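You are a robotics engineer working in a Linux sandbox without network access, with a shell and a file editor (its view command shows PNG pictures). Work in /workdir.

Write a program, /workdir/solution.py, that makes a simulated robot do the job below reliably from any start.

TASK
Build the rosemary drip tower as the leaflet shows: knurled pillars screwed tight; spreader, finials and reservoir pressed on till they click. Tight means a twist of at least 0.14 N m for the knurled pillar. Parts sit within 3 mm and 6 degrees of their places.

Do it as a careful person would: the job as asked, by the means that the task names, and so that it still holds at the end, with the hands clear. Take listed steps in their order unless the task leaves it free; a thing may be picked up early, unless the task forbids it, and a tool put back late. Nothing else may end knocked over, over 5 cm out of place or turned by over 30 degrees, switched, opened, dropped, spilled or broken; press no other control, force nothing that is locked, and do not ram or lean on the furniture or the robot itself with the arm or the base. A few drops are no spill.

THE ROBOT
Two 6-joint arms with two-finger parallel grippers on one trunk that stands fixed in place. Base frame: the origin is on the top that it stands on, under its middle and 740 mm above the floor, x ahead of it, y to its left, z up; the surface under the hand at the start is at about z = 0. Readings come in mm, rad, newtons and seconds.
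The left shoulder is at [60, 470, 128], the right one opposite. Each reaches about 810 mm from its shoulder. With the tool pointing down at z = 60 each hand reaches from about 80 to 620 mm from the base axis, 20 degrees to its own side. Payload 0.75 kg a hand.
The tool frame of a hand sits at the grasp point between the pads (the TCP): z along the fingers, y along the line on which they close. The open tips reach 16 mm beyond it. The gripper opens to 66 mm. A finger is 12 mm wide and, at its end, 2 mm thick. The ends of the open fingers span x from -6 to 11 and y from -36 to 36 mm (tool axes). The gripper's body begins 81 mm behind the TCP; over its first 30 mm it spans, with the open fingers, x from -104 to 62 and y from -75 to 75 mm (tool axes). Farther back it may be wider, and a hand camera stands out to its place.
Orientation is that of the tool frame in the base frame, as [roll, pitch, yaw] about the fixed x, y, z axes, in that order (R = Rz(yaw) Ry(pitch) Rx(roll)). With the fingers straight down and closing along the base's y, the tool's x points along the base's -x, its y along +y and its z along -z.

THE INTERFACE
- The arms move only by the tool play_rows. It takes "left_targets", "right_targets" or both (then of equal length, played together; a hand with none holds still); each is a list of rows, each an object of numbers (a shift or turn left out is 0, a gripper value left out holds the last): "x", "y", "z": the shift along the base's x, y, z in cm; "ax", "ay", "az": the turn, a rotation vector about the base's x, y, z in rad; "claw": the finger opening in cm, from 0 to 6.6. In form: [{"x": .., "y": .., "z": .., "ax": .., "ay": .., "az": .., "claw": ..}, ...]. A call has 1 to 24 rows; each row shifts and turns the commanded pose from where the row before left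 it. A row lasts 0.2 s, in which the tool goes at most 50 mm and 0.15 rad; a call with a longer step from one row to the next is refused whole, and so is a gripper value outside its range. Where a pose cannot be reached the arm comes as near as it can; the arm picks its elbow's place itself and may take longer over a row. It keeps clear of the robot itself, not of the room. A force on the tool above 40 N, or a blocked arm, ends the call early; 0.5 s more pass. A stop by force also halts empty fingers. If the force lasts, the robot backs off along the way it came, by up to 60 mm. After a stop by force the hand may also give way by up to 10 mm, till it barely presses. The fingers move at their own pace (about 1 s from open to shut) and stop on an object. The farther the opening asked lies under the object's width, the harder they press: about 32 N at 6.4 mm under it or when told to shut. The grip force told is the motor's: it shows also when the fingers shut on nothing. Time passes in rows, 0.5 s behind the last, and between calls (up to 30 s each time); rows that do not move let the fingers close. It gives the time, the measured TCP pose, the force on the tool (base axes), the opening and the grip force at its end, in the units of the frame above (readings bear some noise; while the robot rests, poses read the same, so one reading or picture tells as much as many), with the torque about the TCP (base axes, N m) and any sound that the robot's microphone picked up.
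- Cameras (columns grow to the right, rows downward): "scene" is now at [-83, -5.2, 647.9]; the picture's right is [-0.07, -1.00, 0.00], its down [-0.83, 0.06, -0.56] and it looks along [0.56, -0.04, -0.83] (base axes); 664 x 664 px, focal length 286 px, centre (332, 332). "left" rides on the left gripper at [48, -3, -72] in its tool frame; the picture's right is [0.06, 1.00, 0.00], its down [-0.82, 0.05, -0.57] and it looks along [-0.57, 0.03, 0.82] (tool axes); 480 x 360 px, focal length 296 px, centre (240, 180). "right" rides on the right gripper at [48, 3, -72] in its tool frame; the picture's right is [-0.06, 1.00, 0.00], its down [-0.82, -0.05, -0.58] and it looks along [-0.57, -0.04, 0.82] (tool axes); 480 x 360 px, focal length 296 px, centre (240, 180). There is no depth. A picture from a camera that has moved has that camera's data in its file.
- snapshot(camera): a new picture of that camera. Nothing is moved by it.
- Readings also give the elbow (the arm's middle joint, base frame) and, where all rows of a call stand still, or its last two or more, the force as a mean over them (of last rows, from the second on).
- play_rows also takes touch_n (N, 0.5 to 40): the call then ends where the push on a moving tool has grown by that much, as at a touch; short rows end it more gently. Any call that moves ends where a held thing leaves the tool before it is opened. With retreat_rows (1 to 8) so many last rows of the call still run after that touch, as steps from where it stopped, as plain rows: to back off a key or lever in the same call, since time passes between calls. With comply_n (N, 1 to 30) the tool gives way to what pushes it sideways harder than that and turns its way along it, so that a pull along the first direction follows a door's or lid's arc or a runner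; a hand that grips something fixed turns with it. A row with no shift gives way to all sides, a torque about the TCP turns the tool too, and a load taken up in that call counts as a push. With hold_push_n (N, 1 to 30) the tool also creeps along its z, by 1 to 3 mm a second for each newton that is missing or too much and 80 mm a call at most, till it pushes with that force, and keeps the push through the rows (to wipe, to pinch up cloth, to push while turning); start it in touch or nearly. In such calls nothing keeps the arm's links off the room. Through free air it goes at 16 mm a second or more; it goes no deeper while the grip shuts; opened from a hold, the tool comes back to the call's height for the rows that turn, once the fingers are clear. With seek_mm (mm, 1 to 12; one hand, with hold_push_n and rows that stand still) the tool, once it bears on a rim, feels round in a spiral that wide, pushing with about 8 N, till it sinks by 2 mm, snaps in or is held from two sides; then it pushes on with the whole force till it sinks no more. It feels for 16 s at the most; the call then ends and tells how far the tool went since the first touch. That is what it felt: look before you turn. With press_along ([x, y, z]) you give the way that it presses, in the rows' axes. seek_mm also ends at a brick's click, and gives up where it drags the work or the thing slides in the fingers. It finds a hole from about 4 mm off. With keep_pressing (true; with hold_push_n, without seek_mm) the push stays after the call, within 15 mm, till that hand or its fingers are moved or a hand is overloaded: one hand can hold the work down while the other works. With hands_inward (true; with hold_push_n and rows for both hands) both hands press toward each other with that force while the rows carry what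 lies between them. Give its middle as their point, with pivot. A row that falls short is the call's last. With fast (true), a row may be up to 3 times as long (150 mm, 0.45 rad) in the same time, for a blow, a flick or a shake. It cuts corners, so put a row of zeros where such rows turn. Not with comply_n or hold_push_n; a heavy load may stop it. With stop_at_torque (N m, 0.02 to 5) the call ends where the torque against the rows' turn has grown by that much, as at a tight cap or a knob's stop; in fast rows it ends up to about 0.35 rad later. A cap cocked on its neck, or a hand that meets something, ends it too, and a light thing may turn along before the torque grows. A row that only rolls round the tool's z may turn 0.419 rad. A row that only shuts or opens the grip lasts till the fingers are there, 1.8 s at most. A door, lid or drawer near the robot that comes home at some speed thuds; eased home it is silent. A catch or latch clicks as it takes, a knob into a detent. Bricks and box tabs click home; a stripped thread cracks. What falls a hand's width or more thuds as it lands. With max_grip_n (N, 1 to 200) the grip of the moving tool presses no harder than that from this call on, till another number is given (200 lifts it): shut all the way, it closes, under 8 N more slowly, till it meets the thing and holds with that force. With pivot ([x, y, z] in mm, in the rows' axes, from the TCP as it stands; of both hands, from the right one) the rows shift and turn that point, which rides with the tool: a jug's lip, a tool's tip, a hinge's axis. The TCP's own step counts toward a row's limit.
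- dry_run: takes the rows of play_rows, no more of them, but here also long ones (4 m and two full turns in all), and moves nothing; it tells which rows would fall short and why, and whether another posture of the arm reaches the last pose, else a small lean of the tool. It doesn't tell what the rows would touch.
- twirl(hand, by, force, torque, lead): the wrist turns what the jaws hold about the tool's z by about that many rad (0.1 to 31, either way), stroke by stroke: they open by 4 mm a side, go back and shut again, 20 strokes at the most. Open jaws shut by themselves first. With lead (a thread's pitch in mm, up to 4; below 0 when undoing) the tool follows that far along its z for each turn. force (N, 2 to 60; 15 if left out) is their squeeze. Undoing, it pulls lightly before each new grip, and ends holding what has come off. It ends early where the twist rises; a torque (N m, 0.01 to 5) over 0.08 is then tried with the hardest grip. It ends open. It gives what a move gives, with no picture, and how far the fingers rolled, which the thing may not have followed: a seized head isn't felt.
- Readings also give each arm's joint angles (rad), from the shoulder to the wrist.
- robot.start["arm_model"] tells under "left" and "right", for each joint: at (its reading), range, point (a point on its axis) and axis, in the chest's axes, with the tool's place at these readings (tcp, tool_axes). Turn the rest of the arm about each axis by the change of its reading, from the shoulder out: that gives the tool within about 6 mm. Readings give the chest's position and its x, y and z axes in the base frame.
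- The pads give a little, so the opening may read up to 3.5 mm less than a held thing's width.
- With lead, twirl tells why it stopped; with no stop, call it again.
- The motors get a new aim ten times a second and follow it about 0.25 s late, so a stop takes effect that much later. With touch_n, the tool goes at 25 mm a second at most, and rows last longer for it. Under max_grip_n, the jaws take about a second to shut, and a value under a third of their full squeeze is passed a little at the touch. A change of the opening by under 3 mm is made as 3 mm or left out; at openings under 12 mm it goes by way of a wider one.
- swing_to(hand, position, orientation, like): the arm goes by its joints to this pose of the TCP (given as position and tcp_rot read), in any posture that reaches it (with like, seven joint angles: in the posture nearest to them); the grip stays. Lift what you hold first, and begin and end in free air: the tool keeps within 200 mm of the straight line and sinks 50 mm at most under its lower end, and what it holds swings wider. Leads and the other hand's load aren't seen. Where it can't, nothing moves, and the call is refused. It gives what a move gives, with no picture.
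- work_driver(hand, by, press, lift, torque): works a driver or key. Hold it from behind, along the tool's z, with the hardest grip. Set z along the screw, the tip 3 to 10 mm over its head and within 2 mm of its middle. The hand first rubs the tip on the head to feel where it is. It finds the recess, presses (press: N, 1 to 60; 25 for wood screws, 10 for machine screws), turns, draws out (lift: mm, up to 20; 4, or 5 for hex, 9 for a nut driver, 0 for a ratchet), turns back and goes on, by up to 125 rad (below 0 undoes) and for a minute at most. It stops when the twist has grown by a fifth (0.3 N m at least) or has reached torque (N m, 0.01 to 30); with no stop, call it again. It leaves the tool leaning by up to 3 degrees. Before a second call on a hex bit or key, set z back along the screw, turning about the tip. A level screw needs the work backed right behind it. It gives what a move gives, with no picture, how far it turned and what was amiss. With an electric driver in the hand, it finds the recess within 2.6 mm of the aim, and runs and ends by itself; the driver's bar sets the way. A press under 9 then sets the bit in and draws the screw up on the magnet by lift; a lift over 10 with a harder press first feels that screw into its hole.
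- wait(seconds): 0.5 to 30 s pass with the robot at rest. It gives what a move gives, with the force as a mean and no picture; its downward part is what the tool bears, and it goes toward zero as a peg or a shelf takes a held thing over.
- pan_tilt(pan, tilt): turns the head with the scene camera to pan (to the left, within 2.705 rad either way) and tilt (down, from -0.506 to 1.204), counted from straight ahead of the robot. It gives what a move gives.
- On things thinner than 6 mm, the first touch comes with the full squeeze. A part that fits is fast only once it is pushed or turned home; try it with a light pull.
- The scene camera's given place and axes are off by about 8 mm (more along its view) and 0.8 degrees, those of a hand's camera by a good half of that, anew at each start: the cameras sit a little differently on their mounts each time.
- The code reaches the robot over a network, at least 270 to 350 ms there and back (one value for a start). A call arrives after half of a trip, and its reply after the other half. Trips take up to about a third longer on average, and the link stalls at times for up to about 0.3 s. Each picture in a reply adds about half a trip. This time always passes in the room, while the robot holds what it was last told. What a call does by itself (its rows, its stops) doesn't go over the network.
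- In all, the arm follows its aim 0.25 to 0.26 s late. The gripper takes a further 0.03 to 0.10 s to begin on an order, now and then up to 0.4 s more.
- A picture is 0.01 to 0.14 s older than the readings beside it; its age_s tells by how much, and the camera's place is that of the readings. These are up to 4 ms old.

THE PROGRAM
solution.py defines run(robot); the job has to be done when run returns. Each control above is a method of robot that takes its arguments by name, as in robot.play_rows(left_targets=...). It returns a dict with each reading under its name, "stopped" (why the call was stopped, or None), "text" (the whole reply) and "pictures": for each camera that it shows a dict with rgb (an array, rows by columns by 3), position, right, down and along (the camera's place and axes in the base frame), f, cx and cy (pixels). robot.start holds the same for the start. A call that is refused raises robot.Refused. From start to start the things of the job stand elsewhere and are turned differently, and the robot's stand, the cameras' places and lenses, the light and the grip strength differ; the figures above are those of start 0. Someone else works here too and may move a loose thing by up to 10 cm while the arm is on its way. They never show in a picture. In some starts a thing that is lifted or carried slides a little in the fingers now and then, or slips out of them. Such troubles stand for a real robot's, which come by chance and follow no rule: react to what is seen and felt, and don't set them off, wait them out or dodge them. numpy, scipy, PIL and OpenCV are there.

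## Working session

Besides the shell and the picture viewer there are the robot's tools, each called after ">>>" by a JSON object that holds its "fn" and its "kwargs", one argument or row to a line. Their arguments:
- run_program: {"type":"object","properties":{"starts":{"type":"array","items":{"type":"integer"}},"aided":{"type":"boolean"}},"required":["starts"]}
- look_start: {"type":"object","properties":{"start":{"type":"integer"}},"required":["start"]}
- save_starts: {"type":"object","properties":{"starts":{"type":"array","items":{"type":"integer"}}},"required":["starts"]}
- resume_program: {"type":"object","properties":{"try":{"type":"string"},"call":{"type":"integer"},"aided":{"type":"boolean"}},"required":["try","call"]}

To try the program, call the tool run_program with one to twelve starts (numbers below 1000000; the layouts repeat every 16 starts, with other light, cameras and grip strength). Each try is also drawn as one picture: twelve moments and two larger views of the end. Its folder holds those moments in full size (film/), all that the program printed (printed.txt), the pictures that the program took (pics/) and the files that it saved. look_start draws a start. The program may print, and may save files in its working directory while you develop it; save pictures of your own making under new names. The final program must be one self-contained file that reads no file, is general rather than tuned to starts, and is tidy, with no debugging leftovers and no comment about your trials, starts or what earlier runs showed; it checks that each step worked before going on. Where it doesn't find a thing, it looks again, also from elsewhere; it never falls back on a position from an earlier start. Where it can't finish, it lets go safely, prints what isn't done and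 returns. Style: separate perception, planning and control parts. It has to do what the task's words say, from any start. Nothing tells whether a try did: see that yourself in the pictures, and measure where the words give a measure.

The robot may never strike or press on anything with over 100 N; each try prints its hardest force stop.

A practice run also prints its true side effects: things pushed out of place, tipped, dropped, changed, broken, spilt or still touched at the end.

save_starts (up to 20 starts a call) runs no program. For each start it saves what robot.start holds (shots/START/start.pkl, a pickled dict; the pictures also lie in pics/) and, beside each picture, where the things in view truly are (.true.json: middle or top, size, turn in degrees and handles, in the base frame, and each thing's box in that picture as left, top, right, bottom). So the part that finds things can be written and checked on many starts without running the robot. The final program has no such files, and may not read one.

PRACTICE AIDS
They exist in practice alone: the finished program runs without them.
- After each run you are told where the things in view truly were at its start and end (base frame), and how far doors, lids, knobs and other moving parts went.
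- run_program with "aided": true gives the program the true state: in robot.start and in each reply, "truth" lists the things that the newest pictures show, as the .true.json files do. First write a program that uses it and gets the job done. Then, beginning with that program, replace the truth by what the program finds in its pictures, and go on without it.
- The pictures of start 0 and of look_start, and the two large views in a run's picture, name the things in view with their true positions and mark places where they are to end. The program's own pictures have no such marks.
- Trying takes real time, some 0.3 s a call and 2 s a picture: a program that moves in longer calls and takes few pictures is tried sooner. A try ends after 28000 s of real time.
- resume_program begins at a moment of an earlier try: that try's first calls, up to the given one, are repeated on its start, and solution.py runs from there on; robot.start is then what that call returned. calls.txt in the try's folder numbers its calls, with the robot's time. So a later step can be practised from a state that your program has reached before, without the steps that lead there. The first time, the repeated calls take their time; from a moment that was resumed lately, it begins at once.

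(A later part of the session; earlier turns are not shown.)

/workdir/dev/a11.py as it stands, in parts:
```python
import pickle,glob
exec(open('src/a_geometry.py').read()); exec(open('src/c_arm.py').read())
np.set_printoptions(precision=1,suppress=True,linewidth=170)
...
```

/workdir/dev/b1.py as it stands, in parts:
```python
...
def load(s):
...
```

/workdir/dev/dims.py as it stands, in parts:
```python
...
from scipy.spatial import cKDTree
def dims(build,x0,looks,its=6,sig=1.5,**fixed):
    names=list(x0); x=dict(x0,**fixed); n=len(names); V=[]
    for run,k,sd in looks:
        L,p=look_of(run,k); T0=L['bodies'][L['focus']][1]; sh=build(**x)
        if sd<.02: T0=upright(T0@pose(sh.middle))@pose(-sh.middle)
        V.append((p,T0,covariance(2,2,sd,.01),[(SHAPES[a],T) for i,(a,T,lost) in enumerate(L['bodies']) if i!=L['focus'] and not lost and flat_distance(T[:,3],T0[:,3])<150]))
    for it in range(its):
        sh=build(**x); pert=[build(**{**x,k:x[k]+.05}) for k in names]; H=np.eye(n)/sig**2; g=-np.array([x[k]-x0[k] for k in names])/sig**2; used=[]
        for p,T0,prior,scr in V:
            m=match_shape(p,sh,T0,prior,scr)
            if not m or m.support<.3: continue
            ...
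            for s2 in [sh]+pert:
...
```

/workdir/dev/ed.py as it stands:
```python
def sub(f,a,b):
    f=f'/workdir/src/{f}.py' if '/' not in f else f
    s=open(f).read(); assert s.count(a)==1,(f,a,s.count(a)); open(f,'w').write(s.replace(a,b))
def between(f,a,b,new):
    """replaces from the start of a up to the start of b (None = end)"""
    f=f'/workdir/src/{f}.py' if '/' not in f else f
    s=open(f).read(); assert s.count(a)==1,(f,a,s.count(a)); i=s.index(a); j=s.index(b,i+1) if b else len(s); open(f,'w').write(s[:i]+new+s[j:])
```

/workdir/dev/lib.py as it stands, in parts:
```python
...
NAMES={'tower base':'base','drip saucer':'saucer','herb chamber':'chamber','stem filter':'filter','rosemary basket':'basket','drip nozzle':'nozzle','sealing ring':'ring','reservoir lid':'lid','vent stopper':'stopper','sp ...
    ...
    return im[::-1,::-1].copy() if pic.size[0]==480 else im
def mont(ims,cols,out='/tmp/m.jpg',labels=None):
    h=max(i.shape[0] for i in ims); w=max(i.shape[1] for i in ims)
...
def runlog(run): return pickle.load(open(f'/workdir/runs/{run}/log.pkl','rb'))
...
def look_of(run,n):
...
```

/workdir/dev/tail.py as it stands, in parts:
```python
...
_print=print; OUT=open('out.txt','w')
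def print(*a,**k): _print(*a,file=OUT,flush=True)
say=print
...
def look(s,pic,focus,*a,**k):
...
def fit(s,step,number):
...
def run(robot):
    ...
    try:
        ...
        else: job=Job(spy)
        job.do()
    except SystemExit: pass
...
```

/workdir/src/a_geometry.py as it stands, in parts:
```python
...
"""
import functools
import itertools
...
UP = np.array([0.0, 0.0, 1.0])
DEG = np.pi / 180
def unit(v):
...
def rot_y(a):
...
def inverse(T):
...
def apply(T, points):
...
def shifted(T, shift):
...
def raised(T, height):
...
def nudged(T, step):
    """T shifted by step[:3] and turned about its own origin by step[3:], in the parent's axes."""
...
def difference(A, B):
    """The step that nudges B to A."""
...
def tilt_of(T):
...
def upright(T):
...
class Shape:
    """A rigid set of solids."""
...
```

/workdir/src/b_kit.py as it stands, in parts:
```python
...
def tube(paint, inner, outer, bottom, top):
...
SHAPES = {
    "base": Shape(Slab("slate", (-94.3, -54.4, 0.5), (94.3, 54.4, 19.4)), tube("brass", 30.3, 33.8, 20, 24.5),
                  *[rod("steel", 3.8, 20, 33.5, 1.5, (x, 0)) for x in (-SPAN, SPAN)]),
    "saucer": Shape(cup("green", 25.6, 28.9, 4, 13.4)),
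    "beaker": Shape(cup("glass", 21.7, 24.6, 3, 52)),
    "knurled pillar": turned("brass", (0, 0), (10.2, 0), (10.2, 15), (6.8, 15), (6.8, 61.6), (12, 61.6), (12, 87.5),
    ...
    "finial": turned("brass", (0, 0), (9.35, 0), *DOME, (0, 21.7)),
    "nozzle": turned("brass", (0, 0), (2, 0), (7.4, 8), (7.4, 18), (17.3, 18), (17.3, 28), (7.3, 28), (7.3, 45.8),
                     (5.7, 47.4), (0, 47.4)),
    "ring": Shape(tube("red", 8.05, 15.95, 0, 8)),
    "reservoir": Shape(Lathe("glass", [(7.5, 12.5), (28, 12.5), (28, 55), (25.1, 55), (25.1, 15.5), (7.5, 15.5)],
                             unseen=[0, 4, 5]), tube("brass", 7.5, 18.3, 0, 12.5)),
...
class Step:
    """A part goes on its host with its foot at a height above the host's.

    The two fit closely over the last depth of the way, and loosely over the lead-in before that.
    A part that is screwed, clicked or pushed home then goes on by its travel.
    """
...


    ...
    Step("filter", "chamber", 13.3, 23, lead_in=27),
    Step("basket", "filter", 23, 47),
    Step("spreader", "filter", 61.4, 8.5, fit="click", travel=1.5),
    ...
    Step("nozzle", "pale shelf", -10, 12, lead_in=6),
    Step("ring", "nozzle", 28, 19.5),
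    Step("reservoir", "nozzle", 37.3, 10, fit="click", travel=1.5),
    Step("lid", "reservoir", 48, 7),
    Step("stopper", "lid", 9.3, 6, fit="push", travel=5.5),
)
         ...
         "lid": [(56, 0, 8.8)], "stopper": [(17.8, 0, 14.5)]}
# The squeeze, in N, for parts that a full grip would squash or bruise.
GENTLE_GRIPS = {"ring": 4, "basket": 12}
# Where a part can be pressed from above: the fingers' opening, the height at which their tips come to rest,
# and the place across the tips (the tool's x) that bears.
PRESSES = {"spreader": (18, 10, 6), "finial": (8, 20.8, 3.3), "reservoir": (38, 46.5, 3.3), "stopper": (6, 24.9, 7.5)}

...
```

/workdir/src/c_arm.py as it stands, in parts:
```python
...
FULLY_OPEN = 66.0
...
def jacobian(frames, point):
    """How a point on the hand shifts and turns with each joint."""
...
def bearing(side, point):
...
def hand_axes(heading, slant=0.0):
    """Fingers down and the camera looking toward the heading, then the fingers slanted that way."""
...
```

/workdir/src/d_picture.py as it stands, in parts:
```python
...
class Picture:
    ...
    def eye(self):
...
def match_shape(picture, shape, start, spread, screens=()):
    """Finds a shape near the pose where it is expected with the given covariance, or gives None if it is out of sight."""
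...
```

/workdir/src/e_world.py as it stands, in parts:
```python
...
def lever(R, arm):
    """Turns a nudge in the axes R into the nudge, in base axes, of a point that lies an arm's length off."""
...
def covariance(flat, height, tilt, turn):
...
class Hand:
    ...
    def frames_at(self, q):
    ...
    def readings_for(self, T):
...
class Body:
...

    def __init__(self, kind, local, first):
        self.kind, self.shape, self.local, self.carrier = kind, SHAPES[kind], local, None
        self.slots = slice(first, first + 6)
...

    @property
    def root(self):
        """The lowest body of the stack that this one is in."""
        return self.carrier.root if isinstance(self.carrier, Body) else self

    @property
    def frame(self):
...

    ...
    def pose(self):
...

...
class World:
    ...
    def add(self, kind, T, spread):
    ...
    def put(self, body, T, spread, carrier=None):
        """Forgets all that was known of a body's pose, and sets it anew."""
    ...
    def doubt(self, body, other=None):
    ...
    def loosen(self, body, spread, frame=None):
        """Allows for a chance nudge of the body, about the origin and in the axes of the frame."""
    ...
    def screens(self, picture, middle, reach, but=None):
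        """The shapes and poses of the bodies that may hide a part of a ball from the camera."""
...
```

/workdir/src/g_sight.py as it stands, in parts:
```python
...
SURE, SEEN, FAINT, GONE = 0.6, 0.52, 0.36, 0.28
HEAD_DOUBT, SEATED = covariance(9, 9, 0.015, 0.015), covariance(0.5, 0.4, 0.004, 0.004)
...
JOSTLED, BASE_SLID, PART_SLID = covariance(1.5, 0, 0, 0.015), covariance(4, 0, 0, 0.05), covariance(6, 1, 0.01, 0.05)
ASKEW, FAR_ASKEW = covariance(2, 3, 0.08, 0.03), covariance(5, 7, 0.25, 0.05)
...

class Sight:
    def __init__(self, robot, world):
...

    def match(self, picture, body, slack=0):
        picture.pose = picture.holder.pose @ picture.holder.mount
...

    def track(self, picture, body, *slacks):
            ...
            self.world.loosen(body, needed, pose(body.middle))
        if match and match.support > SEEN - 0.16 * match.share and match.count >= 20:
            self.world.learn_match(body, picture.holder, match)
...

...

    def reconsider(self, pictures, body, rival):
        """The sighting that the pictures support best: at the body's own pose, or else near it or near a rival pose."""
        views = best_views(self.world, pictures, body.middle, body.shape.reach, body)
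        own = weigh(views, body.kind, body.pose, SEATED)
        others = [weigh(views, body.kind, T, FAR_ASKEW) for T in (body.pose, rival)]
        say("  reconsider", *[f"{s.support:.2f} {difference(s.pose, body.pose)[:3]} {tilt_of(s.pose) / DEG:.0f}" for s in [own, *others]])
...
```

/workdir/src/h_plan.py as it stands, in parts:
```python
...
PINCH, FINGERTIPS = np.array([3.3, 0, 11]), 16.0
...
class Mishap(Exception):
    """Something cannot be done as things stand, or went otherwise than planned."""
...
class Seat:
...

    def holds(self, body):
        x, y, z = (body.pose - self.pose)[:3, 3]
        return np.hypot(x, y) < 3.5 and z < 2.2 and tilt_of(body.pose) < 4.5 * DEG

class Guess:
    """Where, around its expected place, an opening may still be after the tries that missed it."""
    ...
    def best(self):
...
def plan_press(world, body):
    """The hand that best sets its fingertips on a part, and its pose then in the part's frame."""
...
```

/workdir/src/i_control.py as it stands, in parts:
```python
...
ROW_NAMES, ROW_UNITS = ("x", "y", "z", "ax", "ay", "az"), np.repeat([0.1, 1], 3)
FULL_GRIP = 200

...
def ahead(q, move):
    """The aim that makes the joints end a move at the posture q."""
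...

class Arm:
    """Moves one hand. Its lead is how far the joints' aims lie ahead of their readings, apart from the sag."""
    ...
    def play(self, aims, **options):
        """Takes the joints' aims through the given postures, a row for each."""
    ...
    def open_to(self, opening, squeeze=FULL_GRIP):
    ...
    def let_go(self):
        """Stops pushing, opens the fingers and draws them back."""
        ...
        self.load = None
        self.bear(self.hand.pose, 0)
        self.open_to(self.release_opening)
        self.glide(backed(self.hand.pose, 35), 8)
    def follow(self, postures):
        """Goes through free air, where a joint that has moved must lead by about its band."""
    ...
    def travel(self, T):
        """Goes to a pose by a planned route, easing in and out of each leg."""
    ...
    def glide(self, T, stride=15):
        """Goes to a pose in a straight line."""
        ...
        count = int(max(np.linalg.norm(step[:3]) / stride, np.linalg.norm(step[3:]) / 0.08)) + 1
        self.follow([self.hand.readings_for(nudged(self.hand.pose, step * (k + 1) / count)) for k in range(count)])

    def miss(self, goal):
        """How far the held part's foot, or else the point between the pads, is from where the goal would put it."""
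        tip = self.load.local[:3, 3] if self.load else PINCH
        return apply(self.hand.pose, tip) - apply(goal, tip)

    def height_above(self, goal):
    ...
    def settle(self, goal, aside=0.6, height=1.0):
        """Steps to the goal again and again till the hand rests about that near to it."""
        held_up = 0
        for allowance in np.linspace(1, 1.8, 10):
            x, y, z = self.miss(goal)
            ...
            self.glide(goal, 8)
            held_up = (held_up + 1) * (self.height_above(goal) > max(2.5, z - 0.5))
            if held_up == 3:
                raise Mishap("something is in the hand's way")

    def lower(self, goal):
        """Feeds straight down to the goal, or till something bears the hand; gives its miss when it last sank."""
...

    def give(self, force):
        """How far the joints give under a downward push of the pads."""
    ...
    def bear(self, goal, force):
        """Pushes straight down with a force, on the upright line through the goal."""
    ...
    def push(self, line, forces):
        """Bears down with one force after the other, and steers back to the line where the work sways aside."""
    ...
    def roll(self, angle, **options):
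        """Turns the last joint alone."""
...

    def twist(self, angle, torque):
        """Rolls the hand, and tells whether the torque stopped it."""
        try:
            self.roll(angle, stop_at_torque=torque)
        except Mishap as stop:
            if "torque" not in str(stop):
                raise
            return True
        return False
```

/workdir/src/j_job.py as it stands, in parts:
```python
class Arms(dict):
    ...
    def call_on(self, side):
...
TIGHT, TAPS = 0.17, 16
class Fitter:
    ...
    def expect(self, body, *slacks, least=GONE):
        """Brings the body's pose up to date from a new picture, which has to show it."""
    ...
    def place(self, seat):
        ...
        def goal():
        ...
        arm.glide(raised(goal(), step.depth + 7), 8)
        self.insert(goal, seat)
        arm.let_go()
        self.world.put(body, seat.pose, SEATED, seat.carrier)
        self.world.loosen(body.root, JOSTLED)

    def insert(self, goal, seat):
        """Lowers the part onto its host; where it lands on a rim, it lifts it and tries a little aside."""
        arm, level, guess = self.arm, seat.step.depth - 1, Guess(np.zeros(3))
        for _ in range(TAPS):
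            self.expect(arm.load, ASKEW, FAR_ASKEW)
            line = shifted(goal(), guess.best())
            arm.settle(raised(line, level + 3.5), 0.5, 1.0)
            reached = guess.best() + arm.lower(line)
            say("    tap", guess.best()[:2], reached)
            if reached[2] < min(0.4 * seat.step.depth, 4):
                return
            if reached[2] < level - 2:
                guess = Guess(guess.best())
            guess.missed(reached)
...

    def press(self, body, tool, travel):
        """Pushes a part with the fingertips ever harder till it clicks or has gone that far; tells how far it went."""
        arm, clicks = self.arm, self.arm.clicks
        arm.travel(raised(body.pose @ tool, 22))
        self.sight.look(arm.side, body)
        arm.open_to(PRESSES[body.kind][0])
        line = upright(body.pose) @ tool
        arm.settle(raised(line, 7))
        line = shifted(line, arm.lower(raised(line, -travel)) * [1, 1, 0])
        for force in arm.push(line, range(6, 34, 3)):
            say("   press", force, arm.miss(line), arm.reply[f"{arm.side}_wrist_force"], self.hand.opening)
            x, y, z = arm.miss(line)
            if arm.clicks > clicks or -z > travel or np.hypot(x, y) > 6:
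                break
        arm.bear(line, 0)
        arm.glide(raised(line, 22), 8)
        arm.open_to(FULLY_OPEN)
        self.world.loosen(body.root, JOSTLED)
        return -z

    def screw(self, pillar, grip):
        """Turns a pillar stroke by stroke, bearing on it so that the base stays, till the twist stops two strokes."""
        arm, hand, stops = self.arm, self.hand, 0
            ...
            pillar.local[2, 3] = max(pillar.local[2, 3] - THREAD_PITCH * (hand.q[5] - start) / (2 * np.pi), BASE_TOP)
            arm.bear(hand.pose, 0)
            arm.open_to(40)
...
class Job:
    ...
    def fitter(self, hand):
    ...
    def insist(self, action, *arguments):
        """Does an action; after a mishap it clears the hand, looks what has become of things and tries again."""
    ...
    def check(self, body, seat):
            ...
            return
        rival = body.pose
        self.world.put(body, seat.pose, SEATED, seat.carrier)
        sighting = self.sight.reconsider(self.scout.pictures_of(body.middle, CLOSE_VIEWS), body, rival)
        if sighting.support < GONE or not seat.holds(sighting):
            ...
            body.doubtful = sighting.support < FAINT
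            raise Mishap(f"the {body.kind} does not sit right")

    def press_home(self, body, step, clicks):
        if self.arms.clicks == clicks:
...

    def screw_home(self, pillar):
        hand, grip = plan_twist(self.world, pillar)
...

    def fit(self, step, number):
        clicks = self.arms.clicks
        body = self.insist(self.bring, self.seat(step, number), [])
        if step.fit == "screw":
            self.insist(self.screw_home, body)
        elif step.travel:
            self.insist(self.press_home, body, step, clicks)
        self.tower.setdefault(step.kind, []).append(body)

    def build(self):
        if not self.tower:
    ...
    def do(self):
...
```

```bash
cd /workdir
cat > dev/inhand.py <<'E'
exec(open('/workdir/dev/lib.py').read())
def first_looks(runs):
    for run in runs:
        _,LK=runlog(run)
        for A,B in zip(LK,LK[1:]):
            if A['focus']!=B['focus'] or not 3<B['n']-A['n']<16 or B['opening']>A['opening']-4: continue
            kind,Ta,_=A['bodies'][A['focus']]; Tb=B['bodies'][B['focus']][1]; sh=SHAPES[kind]; ts=[]
            for L,T in((A,Ta),(B,Tb)):
                c=[t for t in L['truth'] or [] if NAMES.get(t['name'],t['name'])==kind and np.linalg.norm(apply(T,sh.middle)-t['centre'])<25]
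                ts+=c[:1]
            if len(ts)<2 or ts[1]['tilt']>1 or ts[0]['tilt']>1: continue
            mid=apply(Ta,sh.middle)+np.array(ts[1]['centre'])-ts[0]['centre']
            yield kind,run,B['n'],pose(mid,upright(Tb)[:3,:3])@pose(-sh.middle)
RUNS=[os.path.basename(d) for d in sorted(glob.glob('/workdir/runs/0*')) if int(os.path.basename(d)[:3])>=19 and os.path.exists(d+'/log.pkl')]
if __name__=='__main__':
    R={}
    for kind,run,n,T in first_looks(RUNS):
        L,p=look_of(run,n); sh=SHAPES[kind]; M=lever(np.eye(3),-T[:3,:3]@sh.middle); s=unit(apply(T,sh.middle)-p.eye)
        m=match_shape(p,sh,T,M@ASKEW@M.T); m0=match_shape(p,sh,T,M@covariance(.7,.7,.01,.01)@M.T)
        R.setdefault(kind,[]).append('%.1f/%.0f/%d-%d'%((apply(m.pose,sh.middle)-apply(T,sh.middle))@s,difference(m.pose,T)[3:]@L['tool'][:3,1]/DEG,100*m0.support,100*m.support))
    for k,v in R.items(): print(k,*v[-12:])
E
python3 dev/inhand.py; python3 dev/calls.py 022_start4 1408 1418
```

```text
plain pillar -0.8/-0/78-78 -0.8/-0/71-72 -0.0/-0/68-68 -0.1/0/61-61 -0.3/0/63-63 -0.8/-0/72-73 -0.7/-0/76-77
pale shelf -0.2/0/66-66 0.2/0/67-67 -0.7/0/67-68
finial 0.2/0/75-77 1.4/1/52-51 0.8/2/75-74
nozzle -0.0/4/69-76 -2.1/4/63-71 -0.5/5/56-68 -1.3/4/67-73
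lid 0.1/1/76-76 0.1/1/72-72 0.3/0/69-70
stopper 1.1/-1/60-62 1.3/-1/60-62 1.2/-2/65-67 1.5/-0/44-44
saucer 0.6/-1/63-63 -0.9/-0/64-63 0.5/-2/64-62 -0.1/-1/62-63
beaker 0.5/-0/81-81 0.4/-0/85-86 0.8/0/87-86 0.5/-0/75-75
knurled pillar -0.1/0/69-69 -0.4/-0/62-62 0.7/-1/56-57 2.9/2/38-39
dark shelf -0.3/1/83-83 0.2/0/83-82 0.3/0/87-88 -0.8/1/86-86
filter -0.5/0/80-80 -0.2/0/80-80 -0.6/0/77-77 -0.5/0/76-76
basket -0.5/-1/66-66 0.5/0/67-67 0.4/1/59-60 0.5/-0/62-62 -0.1/-0/68-68
chamber 0.5/0/69-73 0.5/-0/73-72
ring 4.6/-3/63-80 5.4/-2/60-80 5.3/-2/63-83
1408 r 1 [-2.4 -4.2 -3.6] [265.4  17.  267.6] [ 7.6 19.2  5.1] 13.7 33.3   
1409 r 2 [  0.8   1.2 -16.2] [265.4  17.8 254.1] [ 6.9 15.3  5.2] 13.7 32.7   
1410 snapshot
1411 r 1 [-0.9 -2.1 -1.8] [264.8  16.2 250. ] [ 7.3 18.5  4.8] 13.7 33.0   
1412 r 1 [ 1.4  3.3 -5.3] [265.   15.5 249.4] [-1.7 -5.  -5.3] 13.7 32.7   
1413 r 1 [-0.1  1.7  2.8] [264.9  15.6 250.5] [-3.6 -7.3 -7. ] 13.7 32.7   
1414 r 1 [0.4 0.3 1.9] [264.8  16.  253.7] [-2.9 -9.4 -8.7] 13.7 32.8   
1415 r 1 [ 0.3  0.3 -0.8] [265.   16.8 254.6] [-0.4 -3.8 -2.6] 13.7 32.9   
1416 r 1 [-0.2 -1.8 -2.8] [264.7  16.3 254.3] [-1.5 -4.8 -4. ] 13.7 32.9   
1417 r 1 [0.1 1.  0.5] [264.2  16.5 254.3] [-1.5 -2.3 -2. ] 13.7 33.1   
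1418 r 1 [0 0 0] [264.2  16.5 254.3] [-0.7 -2.8 -1.9] 13.7 33.0   
```

```bash
cd /workdir && python3 - <<'E'
s=open('dev/dims.py').read()
s=s.replace("exec(open('/workdir/dev/lib.py').read())","_n=__name__; exec(open('/workdir/dev/inhand.py').read().split('if __name__')[0])")
s=s.replace("    for it in range(its):","""    for kind,run,k,T0 in first_looks(RUNS):
        if kind==held: V.append((look_of(run,k)[1],T0,covariance(.6,.6,.01,.01),[]))
    for it in range(its):""").replace("def dims(build,x0,looks,","def dims(build,x0,looks,held=None,")
open('dev/dims.py','w').write(s)
exec(s)
B=lambda a,b,g,e,h:L('red',[(a,0),(b-e,0),(b,e),(b,h-g),(b-g,h),(a,h)],[0])
dims(B,dict(a=8,b=15.9,g=.7,e=.7,h=8),[],'ring'); os.rename('/tmp/m.jpg','/tmp/a.jpg')
dims(B,dict(a=8,g=.7,e=.7,h=8),[('022_start7',n,.005) for n in (1261,1263,1333,1335)],b=16); os.rename('/tmp/m.jpg','/tmp/b.jpg')
B=lambda t,u,r,a,b,c,d,g,h:L('brass',[(0,0),(t,0),(r,u),(r,a),(b,a),(b,c),(d,c),(d,h-g),(d-g,h),(0,h)])
dims(B,dict(t=2,u=8,r=7.4,a=18,b=17.3,c=28,d=7.3,g=1.6,h=47.4),[],'nozzle')
cv2.imwrite('/tmp/m.jpg',np.vstack([cv2.resize(i,(1300,int(i.shape[0]*1300/i.shape[1]))) for i in map(cv2.imread,['/tmp/a.jpg','/tmp/b.jpg','/tmp/m.jpg'])]))
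E
```

```text
3 a=7.92+-0.08 b=15.10+-0.09 g=-0.36+-0.06 e=-0.00+-0.17 h=7.72+-0.21
  0.34 [-0.16  0.92 -0.48] [0.05 0.02 0.  ]
  0.37 [ 0.49  0.39 -0.05] [-0.6 -0.5  0. ]
  0.37 [ 0.61  0.37 -0.14] [-0.74  0.11 -0.  ]
4 a=8.65+-0.10 g=0.33+-0.19 e=0.40+-0.78 h=7.97+-0.72
  0.83 [ 0.3 -0.3  0.2] [-0.01  0.05 -0.  ]
  0.82 [ 0.19 -0.26  0.24] [-0.01 -0.04  0.  ]
  0.81 [ 0.01 -0.34 -0.08] [ 0.   -0.02  0.  ]
  0.81 [ 0.05 -0.33 -0.01] [-0.03 -0.05  0.  ]
4 t=2.00+-1.50 u=8.00+-1.50 r=7.40+-1.50 a=17.35+-0.47 b=17.31+-0.09 c=28.67+-0.45 d=7.68+-0.11 g=1.67+-0.71 h=47.85+-0.68
  0.75 [ 0.08  0.6  -0.35] [-0.02  0.28  0.  ]
  0.71 [-0.26 -0.1   0.31] [ 0.1   0.24 -0.  ]
  0.64 [0.05 0.02 0.09] [ 0.52  0.1  -0.  ]
  0.72 [-0.06  0.2  -0.24] [-0.31 -0.03 -0.  ]
```

View /tmp/m.jpg

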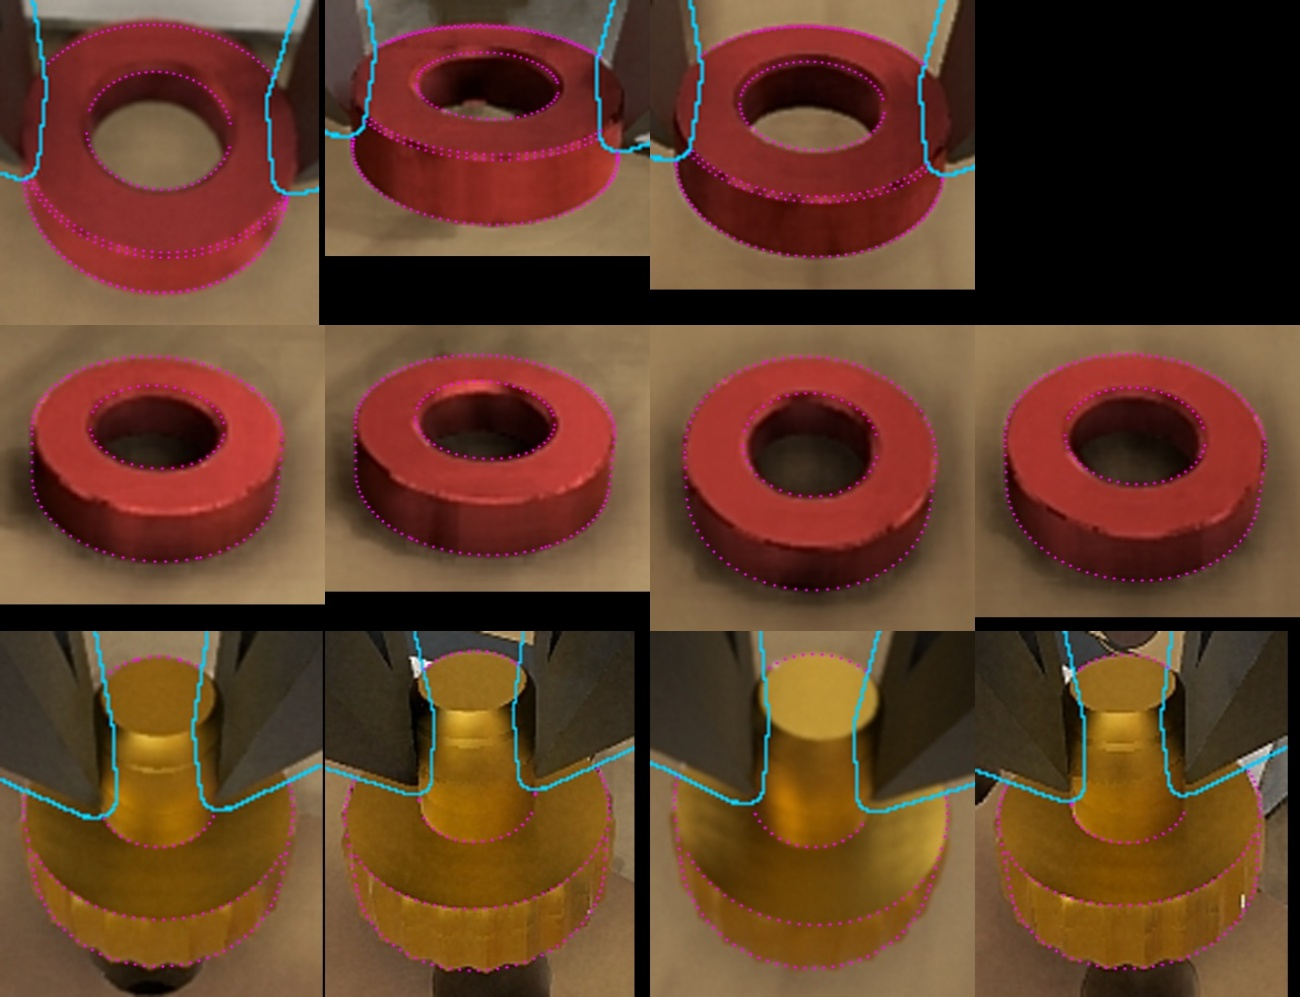

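```bash
cd /workdir && python3 - <<'E'
exec(open('/workdir/dev/lib.py').read())
import re
# mean Fz and step size during lowering, by kind: free part vs engaged
for run in ['020_start0','022_start1','022_start3','022_start4','022_start7']:
    LOG,_=runlog(run); D={l[0]:l for l in LOG}; L=open(f'runs/{run}/out.txt').read().splitlines(); out=[]; kind=None; seen=set()
    for i,l in enumerate(L):
        if l.startswith('== '): kind=l[3:].split(' call')[0]
        if l.startswith('      lower') and L[i+1].startswith('    tap'):
            z=np.array([float(t.split(',')[2]) for t in l.split()[1:]])
            if kind.startswith('basket') and (z[-1]<2 or kind not in seen):
                out.append('\n   BASKET '+' '.join('%.0f'%v for v in z)+'\n'); seen.add(kind)
            elif len(z)>2 and z[-1]<2.5:
                k=np.argmax(z<2.5); 
                if k: out.append('%s %.1f'%(kind[:4],(z[0]-z[k])/k))
    print(run,*out)
E
python3 dev/calls.py 022_start1 697 717 | cut -c1-90
```

```text
020_start0 ring 3.2 rese 3.7 lid  2.5
022_start1 sauc 0.6 beak 0.8 knur 2.0 knur 0.7 dark 0.7 cham 0.7 filt 0.4 
   BASKET 46 44 44 44 42 42 42 42 42 40 39 39 39 39 39

022_start3 sauc 1.5 beak 1.2 knur 2.9 knur 1.1 dark 0.5 cham 0.7 filt 0.5 
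   BASKET 48 44 42 37 33 31 31 31 31 31

022_start4 sauc 1.4 beak 0.8 knur 1.3 knur 0.6 dark 0.9 cham 1.1 filt 3.1 
   BASKET 46 44 43 43 42 42 42 42 42 41 41 40 40 39 39 39 38 38 38 37 36 36 36 36 36
 
   BASKET 30 30 28 26 25 25 24 25 23 21 21 20 19 18 18 16 16 16 16 14 11 9 8 6 4 3 2 2 -0
 spre 0.9 plai 4.1 plai 0.8 pale 2.0 fini 1.6 fini 1.1 nozz 1.7 ring 4.2 rese 3.5 lid  2.3 stop 1.1
022_start7 sauc 1.6 beak 1.0 knur 1.0 knur 0.6 dark 1.8 cham 0.7 filt 1.0 
   BASKET 48 46 46 43 41 40 39 39 36 35 33 30 28 27 25 24 23 22 22 19 18 16 16 15 14 12 11 10 8 7 6 4 2 1 0 -0 -0 -0 -2
 spre 2.7 plai 1.4 plai 0.6 pale 2.7 fini 1.6 fini 1.2 nozz 1.0 ring 0.7 ring 1.4 lid  1.6 stop 1.4
697 l 1 [-0.5 -0.5 -5.1] [303.  -17.4 211.3] [ 10.5 -21.5   7.4] 41.0 12.1   
698 l 1 [ 0.2 -0.9 -1.7] [302.2 -16.7 213.3] [-2.3  6.4 -6. ] 41.0 12.1   
699 l 1 [0.9 0.6 2.4] [301.8 -16.9 218.6] [-5.9 10.3 -7.1] 41.0 11.8   
700 l 1 [-0.7  1.3  4. ] [301.3 -17.6 217.9] [  6.2 -13.5   3.4] 41.0 11.8   
701 l 1 [ 0.9 -0.5 -6.2] [303.  -17.2 210.9] [ 3.3 -8.8 -0.1] 41.0 12.0   
702 l 1 [-0.4 -1.2 -1.6] [301.4 -17.1 214. ] [-1.5  3.9 -3.8] 41.0 12.2   
703 l 1 [0.4 2.1 3.3] [301.5 -16.9 211.5] [  9.7 -22.2   7.4] 41.0 12.3   
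704 l 1 [-0.3 -0.2 -2.3] [301.5 -16.6 209.7] [ 10.9 -24.3   8.5] 41.0 12.3   
705 l 1 [ 0.4 -1.  -7.7] [301.4 -16.7 209.7] [-1.9  2.5 -2.2] 41.0 12.7   
706 l 1 [ 0.5 -1.1 -6.5] [301.4 -16.6 209.8] [-7.5 18.2 -5.8] 41.0 12.5   
707 l 1 [-0.3  0.  -4.1] [301.6 -17.2 208.4] [-6.1 13.2 -2.2] 41.0 12.0   
708 l 1 [-0.1  1.3 10.5] [302.2 -17.5 207.7] [  5.7 -14.    5.9] 41.0 12.1   
709 l 1 [-0.9 -0.   1.5] [302.1 -17.3 207.8] [ 2.4 -4.4 -1.6] 41.0 12.1   
710 l 1 [-0.  -0.2 -3.1] [302.  -17.  207.5] [  8.4 -20.   11.9] 41.0 12.0   
711 l 1 [ -0.1  -0.3 -10.1] [301.5 -17.1 207.4] [ 2.7 -5.4  8.6] 41.0 11.6   
712 l 1 [ 0.7  0.5 -2.3] [301.5 -16.1 206.4] [-6.6 14.9 -2.1] 41.0 12.0   
713 l 1 [-1.   0.2 16.7] [301.8 -17.1 205.3] [  4.7 -10.7   2.3] 41.0 12.2   
714 l 1 [ 0.9 -0.3 -4.8] [302.  -17.1 205.1] [  9.2 -20.3  11.4] 41.0 12.0   
715 l 1 [ 0.  -0.3 -8.4] [301.7 -16.9 204.9] [ 2.5 -7.4  6.7] 41.0 11.8   
716 l 1 [ 0.1 -0.6 -2.8] [301.5 -16.6 205. ] [-5.5 12.2 -0.7] 41.0 12.6   
717 l 1 [ 0.1 -0.2 -2.3] [301.7 -17.  204.8] [ 3.8 -8.7 13.4] 41.0 11.9   
```

```bash
cd /workdir
sed -i 's|cat dev/tail.py; }|cat dev/tail.py $EXP; }|' mk && sed -i "s/        job.do()/        globals().get('experiment',Job.do)(job)/" dev/tail.py && cat > dev/x1.py <<'E'
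def rest_shoulder(arm,T,limit):
    h=arm.hand; q=h.readings_for(T); lag=q[1]-h.q[1]
    if abs(lag)<limit:
        J=jacobian(h.frames_at(q),apply(T,PINCH)); W=np.array([1,1,1,20,20,20.])[:,None]*J
        q[[0,2,3,4,5]]+=np.linalg.lstsq(W[:,[0,2,3,4,5]],W[:,1]*lag,rcond=None)[0]; q[1]=h.q[1]
    return q
def experiment(job):
    for side,p,sl in (('left',(290,-20,230),12),('left',(190,60,170),0),('right',(240,-30,300),24),('right',(300,-250,150),24)):
        arm=job.arms.call_on(side); h=arm.hand; T=pose(p,hand_axes(bearing(side,np.array(p)),sl*DEG))
        for limit in (0,.004,.008):
            S=[];Lw=[];P=[];TI=[]
            for rep in range(2):
                arm.travel(raised(T,45)); arm.glide(raised(T,28)); G=raised(T,22)
                for k in range(6):
                    arm.follow([rest_shoulder(arm,G,limit)]); S.append(arm.miss(G))
                for k in range(12):
                    z=arm.height_above(T); q=rest_shoulder(arm,raised(T,z-2),limit); arm.play([ahead(q,q-h.q)]); Lw.append(arm.miss(T)[:2]); P.append(z-arm.height_above(T)); TI.append(np.linalg.norm(difference(T,h.pose)[3:5]))
            S=np.array(S).reshape(2,6,3)[:,1:].reshape(-1,3); rms=lambda a:np.sqrt(np.mean(np.square(a)))
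            _print(side,p,limit,'settle lat %.2f z %.2f | lower lat %.2f prog %.2f+-%.2f tilt %.1f mrad'%(rms(np.hypot(*S[:,:2].T)),rms(S[:,2]),rms(np.hypot(*np.array(Lw).T)),np.mean(P),np.std(P),1000*rms(TI)))
E
KEEP=0 EXP=dev/x1.py ./mk 022_start1/ck73
```

```text
(no output)
```

>>> {"fn": "resume_program", "kwargs": {
  "try": "022_start1",
  "call": 73
}}

```text
start 1: the program crashed; ended at 706 s after 481 calls; force stops 0; side effects: none; picture: runs/023_start1/film.png
truly, at the start (base frame, mm): tower base middle [291.0, -17.0, 17.0], turned -93.0 degrees; drip saucer middle [172.0, -233.0, 7.0], turned -66.0 degrees; beaker middle [298.0, -223.0, 26.0], turned 76.0 degrees; plain pillar middle [471.0, 191.0, 58.0], turned -88.0 degrees; plain pillar middle [396.0, 188.0, 58.0], turned -88.0 degrees; dark shelf middle [404.0, -10.0, 16.0], turned -90.0 degrees; pale shelf middle [480.0, -10.0, 16.0], turned -90.0 degrees; herb chamber middle [381.0, -225.0, 31.0], turned -108.0 degrees; stem filter middle [200.0, -423.0, 35.0], turned -10.0 degrees; rosemary basket middle [81.0, 263.0, 19.0], turned -16.0 degrees; drip nozzle middle [466.0, -229.0, 46.0], turned -87.0 degrees; sealing ring middle [412.0, 150.0, 9.0], turned -178.0 degrees; reservoir lid middle [415.0, -429.0, 8.0], turned 26.0 degrees; vent stopper middle [469.0, -289.0, 41.0], turned -87.0 degrees; knurled pillar middle [465.0, 331.0, 63.0], turned -88.0 degrees; finial middle [123.0, -4.0, 11.0], turned 76.0 degrees
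truly, at the end (base frame, mm): tower base middle [291.0, -17.0, 17.0], turned -93.0 degrees; drip saucer middle [172.0, -233.0, 7.0], turned -66.0 degrees; beaker middle [298.0, -223.0, 26.0], turned 76.0 degrees; plain pillar middle [471.0, 191.0, 58.0], turned -88.0 degrees; plain pillar middle [396.0, 188.0, 58.0], turned -88.0 degrees; dark shelf middle [404.0, -10.0, 16.0], turned -90.0 degrees; pale shelf middle [480.0, -10.0, 16.0], turned -90.0 degrees; herb chamber middle [381.0, -225.0, 31.0], turned -108.0 degrees; stem filter middle [200.0, -423.0, 35.0], turned -10.0 degrees; rosemary basket middle [81.0, 263.0, 19.0], turned -16.0 degrees; drip nozzle middle [466.0, -229.0, 46.0], turned -87.0 degrees; sealing ring middle [412.0, 150.0, 9.0], turned -178.0 degrees; reservoir lid middle [415.0, -429.0, 8.0], turned 26.0 degrees; vent stopper middle [469.0, -289.0, 41.0], turned -87.0 degrees; knurled pillar middle [465.0, 331.0, 63.0], turned -88.0 degrees; finial middle [123.0, -4.0, 11.0], turned 76.0 degrees
left (290, -20, 230) 0 settle lat 1.13 z 3.53 | lower lat 1.67 prog 6.70+-4.78 tilt 14.0 mrad
left (290, -20, 230) 0.004 settle lat 0.94 z 2.52 | lower lat 0.80 prog 5.23+-0.71 tilt 7.4 mrad
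left (290, -20, 230) 0.008 settle lat 0.62 z 1.27 | lower lat 0.68 prog 1.39+-2.99 tilt 9.5 mrad
left (190, 60, 170) 0 settle lat 0.45 z 1.03 | lower lat 0.44 prog 0.80+-0.85 tilt 4.9 mrad
left (190, 60, 170) 0.004 settle lat 0.48 z 1.09 | lower lat 0.48 prog 1.10+-0.98 tilt 5.0 mrad
left (190, 60, 170) 0.008 settle lat 0.50 z 0.82 | lower lat 0.52 prog 0.81+-0.85 tilt 7.3 mrad
right (240, -30, 300) 0 settle lat 0.73 z 1.39 | lower lat 0.76 prog 2.63+-1.02 tilt 3.0 mrad
right (240, -30, 300) 0.004 settle lat 0.56 z 1.09 | lower lat 0.54 prog 2.47+-1.14 tilt 4.4 mrad
right (240, -30, 300) 0.008 settle lat 0.74 z 0.71 | lower lat 0.82 prog 2.16+-1.15 tilt 6.4 mrad
right (300, -250, 150) 0 settle lat 0.45 z 0.36 | lower lat 0.76 prog 1.69+-0.67 tilt 3.2 mrad
right (300, -250, 150) 0.004 settle lat 0.52 z 0.27 | lower lat 0.45 prog 1.47+-0.71 tilt 3.7 mrad
right (300, -250, 150) 0.008 settle lat 0.55 z 0.25 | lower lat 0.67 prog 1.31+-0.90 tilt 8.1 mrad
Traceback (most recent call last):
  File "solution.py", line 2258, in run
    pickle.dump((LOG,LOOKS),open('log.pkl','wb')); _print('cpu',round(time.process_time()),'calls',spy.n,open('out.txt').read().splitlines()[-1][:150])
                                                                                                         ~~~~~~~~~~~~~~~~~~~~~~~~~~~~~~~~~~~^^^^
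IndexError: list index out of range
```

```bash
cd /workdir/dev && cat > /tmp/e.py <<'E'
from ed import *
sub('/workdir/dev/tail.py',"open('out.txt').read().splitlines()[-1][:150]","(' \\n'+open('out.txt').read()).splitlines()[-1][:110]")
sub('b_kit','''(7.4, 18), (17.3, 18), (17.3, 28), (7.3, 28), (7.3, 45.8),
                     (5.7, 47.4), (0, 47.4)),''','''(7.4, 17.5), (17.3, 17.5), (17.3, 28.5), (7.6, 28.5),
                     (7.6, 46.1), (6, 47.8), (0, 47.8)),''')
sub('b_kit','''    "reservoir": Shape(Lathe''','''    "squeezed ring": Shape(tube("red", 7.9, 15.15, 0, 7.8)),
    "reservoir": Shape(Lathe''')
sub('b_kit','Step("ring", "nozzle", 28, 19.5)','Step("ring", "nozzle", 28.4, 19.2)')
sub('b_kit','Step("basket", "filter", 23, 47)','Step("basket", "filter", 23, 47, fit="push")')
sub('b_kit','Step("stopper", "lid", 9.3, 6, fit="push", travel=5.5)','Step("stopper", "lid", 3.8, 11.5, fit="push")')
sub('b_kit','''    A part that is screwed, clicked or pushed home then goes on by its travel.''','''    A part that is screwed or clicked home then goes on by its travel; a push fit drags all the way.''')
sub('b_kit','''for parts that a full grip would squash or bruise.
GENTLE_GRIPS = {"ring": 4, "basket": 12}''','''for parts that a full grip would squash.
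GENTLE_GRIPS = {"ring": 4}''')
sub('b_kit','''PRESSES = {"spreader": (18, 10, 6), "finial": (8, 20.8, 3.3), "reservoir": (38, 46.5, 3.3), "stopper"''','''PRESSES = {"basket": (24, 37.3, 7), "spreader": (18, 10, 6), "finial": (8, 20.8, 3.3), "reservoir": (38, 46.5, 3.3),
           "stopper"''')
sub('e_world','self.kind, self.shape, self.local, self.carrier = kind, SHAPES[kind], local, None','self.kind, self.local, self.carrier = kind, local, None')
sub('e_world','''    @property
    def root(self):''','''    @property
    def shape(self):
        return SHAPES["squeezed ring" if self.kind == "ring" and isinstance(self.carrier, Hand) else self.kind]

    @property
    def root(self):''')
# control
sub('i_control','''        self.follow([self.hand.readings_for(nudged(self.hand.pose, step * (k + 1) / count)) for k in range(count)])

    def miss(self, goal):
        """How far the held part's foot, or else the point between the pads, is from where the goal would put it."""
        tip = self.load.local[:3, 3] if self.load else PINCH
        return apply(self.hand.pose, tip) - apply(goal, tip)
''','''        self.follow([self.posture_for(nudged(self.hand.pose, step * (k + 1) / count)) for k in range(count)])

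    def posture_for(self, T):
        """The shoulder sticks the most, so where it would move but little, the other joints stand in for it."""
        q = self.hand.readings_for(T)
        lag, others = q[1] - self.hand.q[1], [0, 2, 3, 4, 5]
        if abs(lag) < 0.006:
            moves = jacobian(self.hand.frames_at(q), apply(T, self.tip)) * np.repeat([[1], [20]], 3, 0)
            q[others] += np.linalg.lstsq(moves[:, others], moves[:, 1] * lag, rcond=None)[0]
            q[1] -= lag
        return q

    @property
    def tip(self):
        """The held part's foot, or else the point between the pads, in the tool frame."""
        return self.load.local[:3, 3] if self.load else PINCH

    def miss(self, goal):
        return apply(self.hand.pose, self.tip) - apply(goal, self.tip)
''')
sub('i_control','''        held_up = 0
''','')
sub('i_control','''            held_up = (held_up + 1) * (self.height_above(goal) > max(2.5, z - 0.5))
            if held_up == 3:
''','''            if self.height_above(goal) > 2 and self.reply[f"{self.side}_wrist_force"][2] > 19:
''')
between('i_control','    def lower(self, goal):','    def give(self','''    def lower(self, goal, firm_below=0.0):
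        """Feeds straight down to the goal, or till something bears the hand; gives its miss when it last sank.

        It leans on what resists only lightly, but below the given height ever more firmly.
        """
        miss = lowest = self.miss(goal)
        force, steer, stalls = 0.0, np.zeros(3), 0
        trace = []  # dev
        while lowest[2] > 0:
            firm = 1.5 < lowest[2] < firm_below
            if stalls >= 4 and (force >= FIRM_PUSH or not firm):
                break
            q, give = self.posture_for(shifted(goal, steer + UP * max(miss[2] - 2, -1))), self.give(force)
            self.play([ahead(q, q + give * (force > 0) - self.hand.q) + give])
            sunk, miss = miss[2] - self.height_above(goal), self.miss(goal)
            force += (1.8 - sunk) * (1.1 if force > LIGHT_PUSH else 0.45)
            force = np.clip(force, -LIGHT_PUSH, FIRM_PUSH if firm else LIGHT_PUSH)
            steer = 0.75 * steer - 0.5 * miss * [1, 1, 0] * (force > LIGHT_PUSH)
            trace.append("%.1f,%.1f,%.1f/%.0f" % (*miss, force))  # dev
            lowest, stalls = (miss, 0) if miss[2] < lowest[2] - 0.6 else (lowest, stalls + (force > 0))
        say("      lower", *trace)
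        return lowest

''')
sub('i_control','FULL_GRIP = 200','FULL_GRIP, LIGHT_PUSH, FIRM_PUSH = 200, 3.5, 14')
sub('i_control','''    def twist(self, angle, torque):
        """Rolls the hand, and tells whether the torque stopped it."""
        try:
            self.roll(angle, stop_at_torque=torque)
        except Mishap as stop:
            if "torque" not in str(stop):
                raise
            return True
        return False
''','''    def twist(self, angle, torque):
        """Rolls the hand, and tells whether the torque stopped it."""
        with expecting_stop("torque"):
            self.roll(angle, stop_at_torque=torque)
            return False
        return True

    def ease_off(self):
        """Ends a push. The joints' friction then turns about, which may read as too much force."""
        with expecting_stop("force"):
            self.bear(self.hand.pose, 0)
''')
sub('i_control','''class Arm:''','''@contextlib.contextmanager
def expecting_stop(cause):
    try:
        yield
    except Mishap as stop:
        if cause not in str(stop):
            raise


class Arm:''')
sub('a_geometry','import functools','import contextlib\nimport functools')
sub('i_control','''        self.bear(self.hand.pose, 0)
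        self.open_to(self.release_opening)''','''        self.ease_off()
        self.open_to(self.release_opening)''')
# sight: far starts
between('g_sight','    def match(self, picture, body, slack=0):','        if match and match.support > SEEN - 0.16','''    def match(self, picture, body, start, slack=0):
        picture.pose = picture.holder.pose @ picture.holder.mount
        M = lever(np.eye(3), body.pose[:3, 3] - body.middle)
        spread = self.world.doubt(body, picture.holder) + M @ (slack + np.zeros((6, 6))) @ M.T
        return match_shape(picture, body.shape, start, spread,
                           self.world.screens(picture, body.middle, body.shape.reach, body))

    def track(self, picture, body, *slacks):
        """Learns from the body's match. It also tries whether the body has moved by as much as each slack."""
        match, change = self.match(picture, body, body.pose), None
        guesses = [(body.pose, slack) for slack in slacks]
        if slacks and body.carrier is picture.holder and match and match.support < SEEN:
            guesses += [(T, ASKEW) for T in slipped_poses(body)]
        for start, slack in guesses if match else ():
            moved = self.match(picture, body, start, slack)
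            if moved and moved.share > 0.35 and moved.support > max(SEEN - 0.08, match.support + (0.03 if change else 0.08)):
                match, change = moved, (start, slack)
        if change:
            body.local = inverse(body.frame) @ change[0]
            self.world.loosen(body, change[1], pose(body.middle))
''')
sub('g_sight','''class Sight:''','''def slipped_poses(body):
    """Where a held part may be after it slid or swung between the pads."""
    tool = body.carrier.pose
    slid = [raised(body.pose, height) for height in (-7, -14, -21, 7, 14)]
    return slid + [tool @ pose(R=rot_y(a * DEG)) @ inverse(tool) @ body.pose for a in (-15, 15, -30, 30, -45, 45)]


class Sight:''')
sub('g_sight','''    def reconsider(self, pictures, body, rival):
        """The sighting that the pictures support best: at the body's own pose, or else near it or near a rival pose."""''','''    def reconsider(self, pictures, body, rivals):
        """The sighting that the pictures support best: at the body's own pose, or else near a rival pose."""''')
sub('g_sight','for T in (body.pose, rival)]','for T in rivals]')
sub('h_plan','''        return np.hypot(x, y) < 3.5 and z < 2.2 and tilt_of(body.pose) < 4.5 * DEG''','''        high, askew = (self.step.depth - 2, 15 * DEG) if self.step.fit == "push" else (2.2, 4.5 * DEG)
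        return np.hypot(x, y) < 3.5 and z < high and tilt_of(body.pose) < askew''')
sub('h_plan','''    def holds(self, body):
''','''    def holds(self, body):
        """Whether a part sits in the seat, or, being a push fit, needs but a push."""
''')
sub('j_job','''        self.insert(goal, seat)
        arm.let_go()
        self.world.put(body, seat.pose, SEATED, seat.carrier)
''','''        height = self.insert(goal, seat)
        arm.let_go()
        self.world.put(body, raised(seat.pose, max(height, 0) * (step.fit == "push")), SEATED, seat.carrier)
''')
between('j_job','    def insert(self, goal, seat):','            if reached[2] < level - 2:','''    def insert(self, goal, seat):
        """Lowers the part onto its host and tells how high it stays. Where it lands on a rim, it tries a little aside."""
        arm, step, guess = self.arm, seat.step, Guess(np.zeros(3))
        level, engaged = step.depth - 1, step.depth - 3.5
        for tap in range(TAPS):
            self.expect(arm.load, ASKEW, FAR_ASKEW)
            line = shifted(goal(), guess.best())
            arm.settle(raised(line, level + 3.5), 0.5, 1.0)
            reached = guess.best() + arm.lower(line, engaged if step.fit == "push" or tap % 4 == 3 else 0)
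            say("    tap", guess.best()[:2], reached)
            if reached[2] < (engaged - 1 if step.fit == "push" else min(0.4 * step.depth, 4)):
                return reached[2]
''')
between('j_job','    def press(self, body, tool, travel):','    def screw(self','''    def press(self, body, tool, travel):
        """Pushes a part ever harder with the fingertips till it clicks, or rests after that travel; tells how far it went."""
        arm, clicks, sunk = self.arm, self.arm.clicks, -np.inf
        arm.travel(raised(body.pose @ tool, 22))
        self.sight.look(arm.side, body)
        arm.open_to(PRESSES[body.kind][0])
        line = upright(body.pose) @ tool
        arm.settle(raised(line, 8))
        line = shifted(line, arm.lower(raised(line, -travel)) * [1, 1, 0])
        with expecting_stop("force"):
            for force in arm.push(line, range(6, 34, 3)):
                say("   press", force, arm.miss(line), arm.reply[f"{arm.side}_wrist_force"], round(travel, 1))
                before, sunk = sunk, -arm.height_above(line)
                if arm.clicks > clicks or travel - 0.3 < sunk < before + 0.3 or np.linalg.norm(arm.miss(line)) > travel + 5:
                    break
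        arm.ease_off()
        arm.glide(raised(line, 22), 8)
        arm.open_to(FULLY_OPEN)
        self.world.loosen(body.root, JOSTLED)
        return sunk

''')
sub('j_job','arm.bear(hand.pose, 0)','arm.ease_off()')
sub('j_job','''        rival = body.pose
''','''        rivals = [body.pose] + [raised(seat.pose, height) for height in np.arange(0, seat.step.depth + 4, 10)]
''')
sub('j_job','''CLOSE_VIEWS), body, rival)''','''CLOSE_VIEWS), body, rivals)''')
sub('j_job','''            raise Mishap(f"the {body.kind} does not sit right")
''','''            raise Mishap(f"the {body.kind} does not sit right")
        body.local[2, 3] += max(sighting.pose[2, 3] - body.pose[2, 3], 0)
''')
between('j_job','    def press_home(self','    def screw_home','''    def press(self, body, travel):
        self.world.put(body, upright(body.pose), SEATED, body.carrier)
        hand, tool = plan_press(self.world, body)
        say("  press with", hand.side, round(180 - tilt_of(tool) / DEG))
        return self.fitter(hand).press(body, tool, travel)

    def click_home(self, body, seat, clicks):
        if self.arms.clicks == clicks:
            self.press(body, seat.step.travel + 4)
        if self.arms.clicks == clicks:
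            raise Mishap(f"the {body.kind} did not click")
        body.local[2, 3] -= seat.step.travel

    def push_home(self, body, seat):
        height = max(body.pose[2, 3] - seat.pose[2, 3], 0)
        sunk = self.press(body, height)
        body.local[2, 3] -= np.clip(sunk, -8, height)
        if sunk < height - 1.5:
            raise Mishap(f"the {body.kind} did not go home")

''')
between('j_job','    def fit(self, step, number):','        self.tower.setdefault','''    def fit(self, step, number):
        seat, clicks = self.seat(step, number), self.arms.clicks
        body = self.insist(self.bring, seat, [])
        if step.fit == "screw":
            self.insist(self.screw_home, body)
        elif step.fit == "click":
            self.insist(self.click_home, body, seat, clicks)
        elif step.fit == "push":
            self.insist(self.push_home, body, seat)
''')
E
PYTHONPATH=. python3 /tmp/e.py && cd ..; KEEP=0 ./mk
```

```text
(no output)
```

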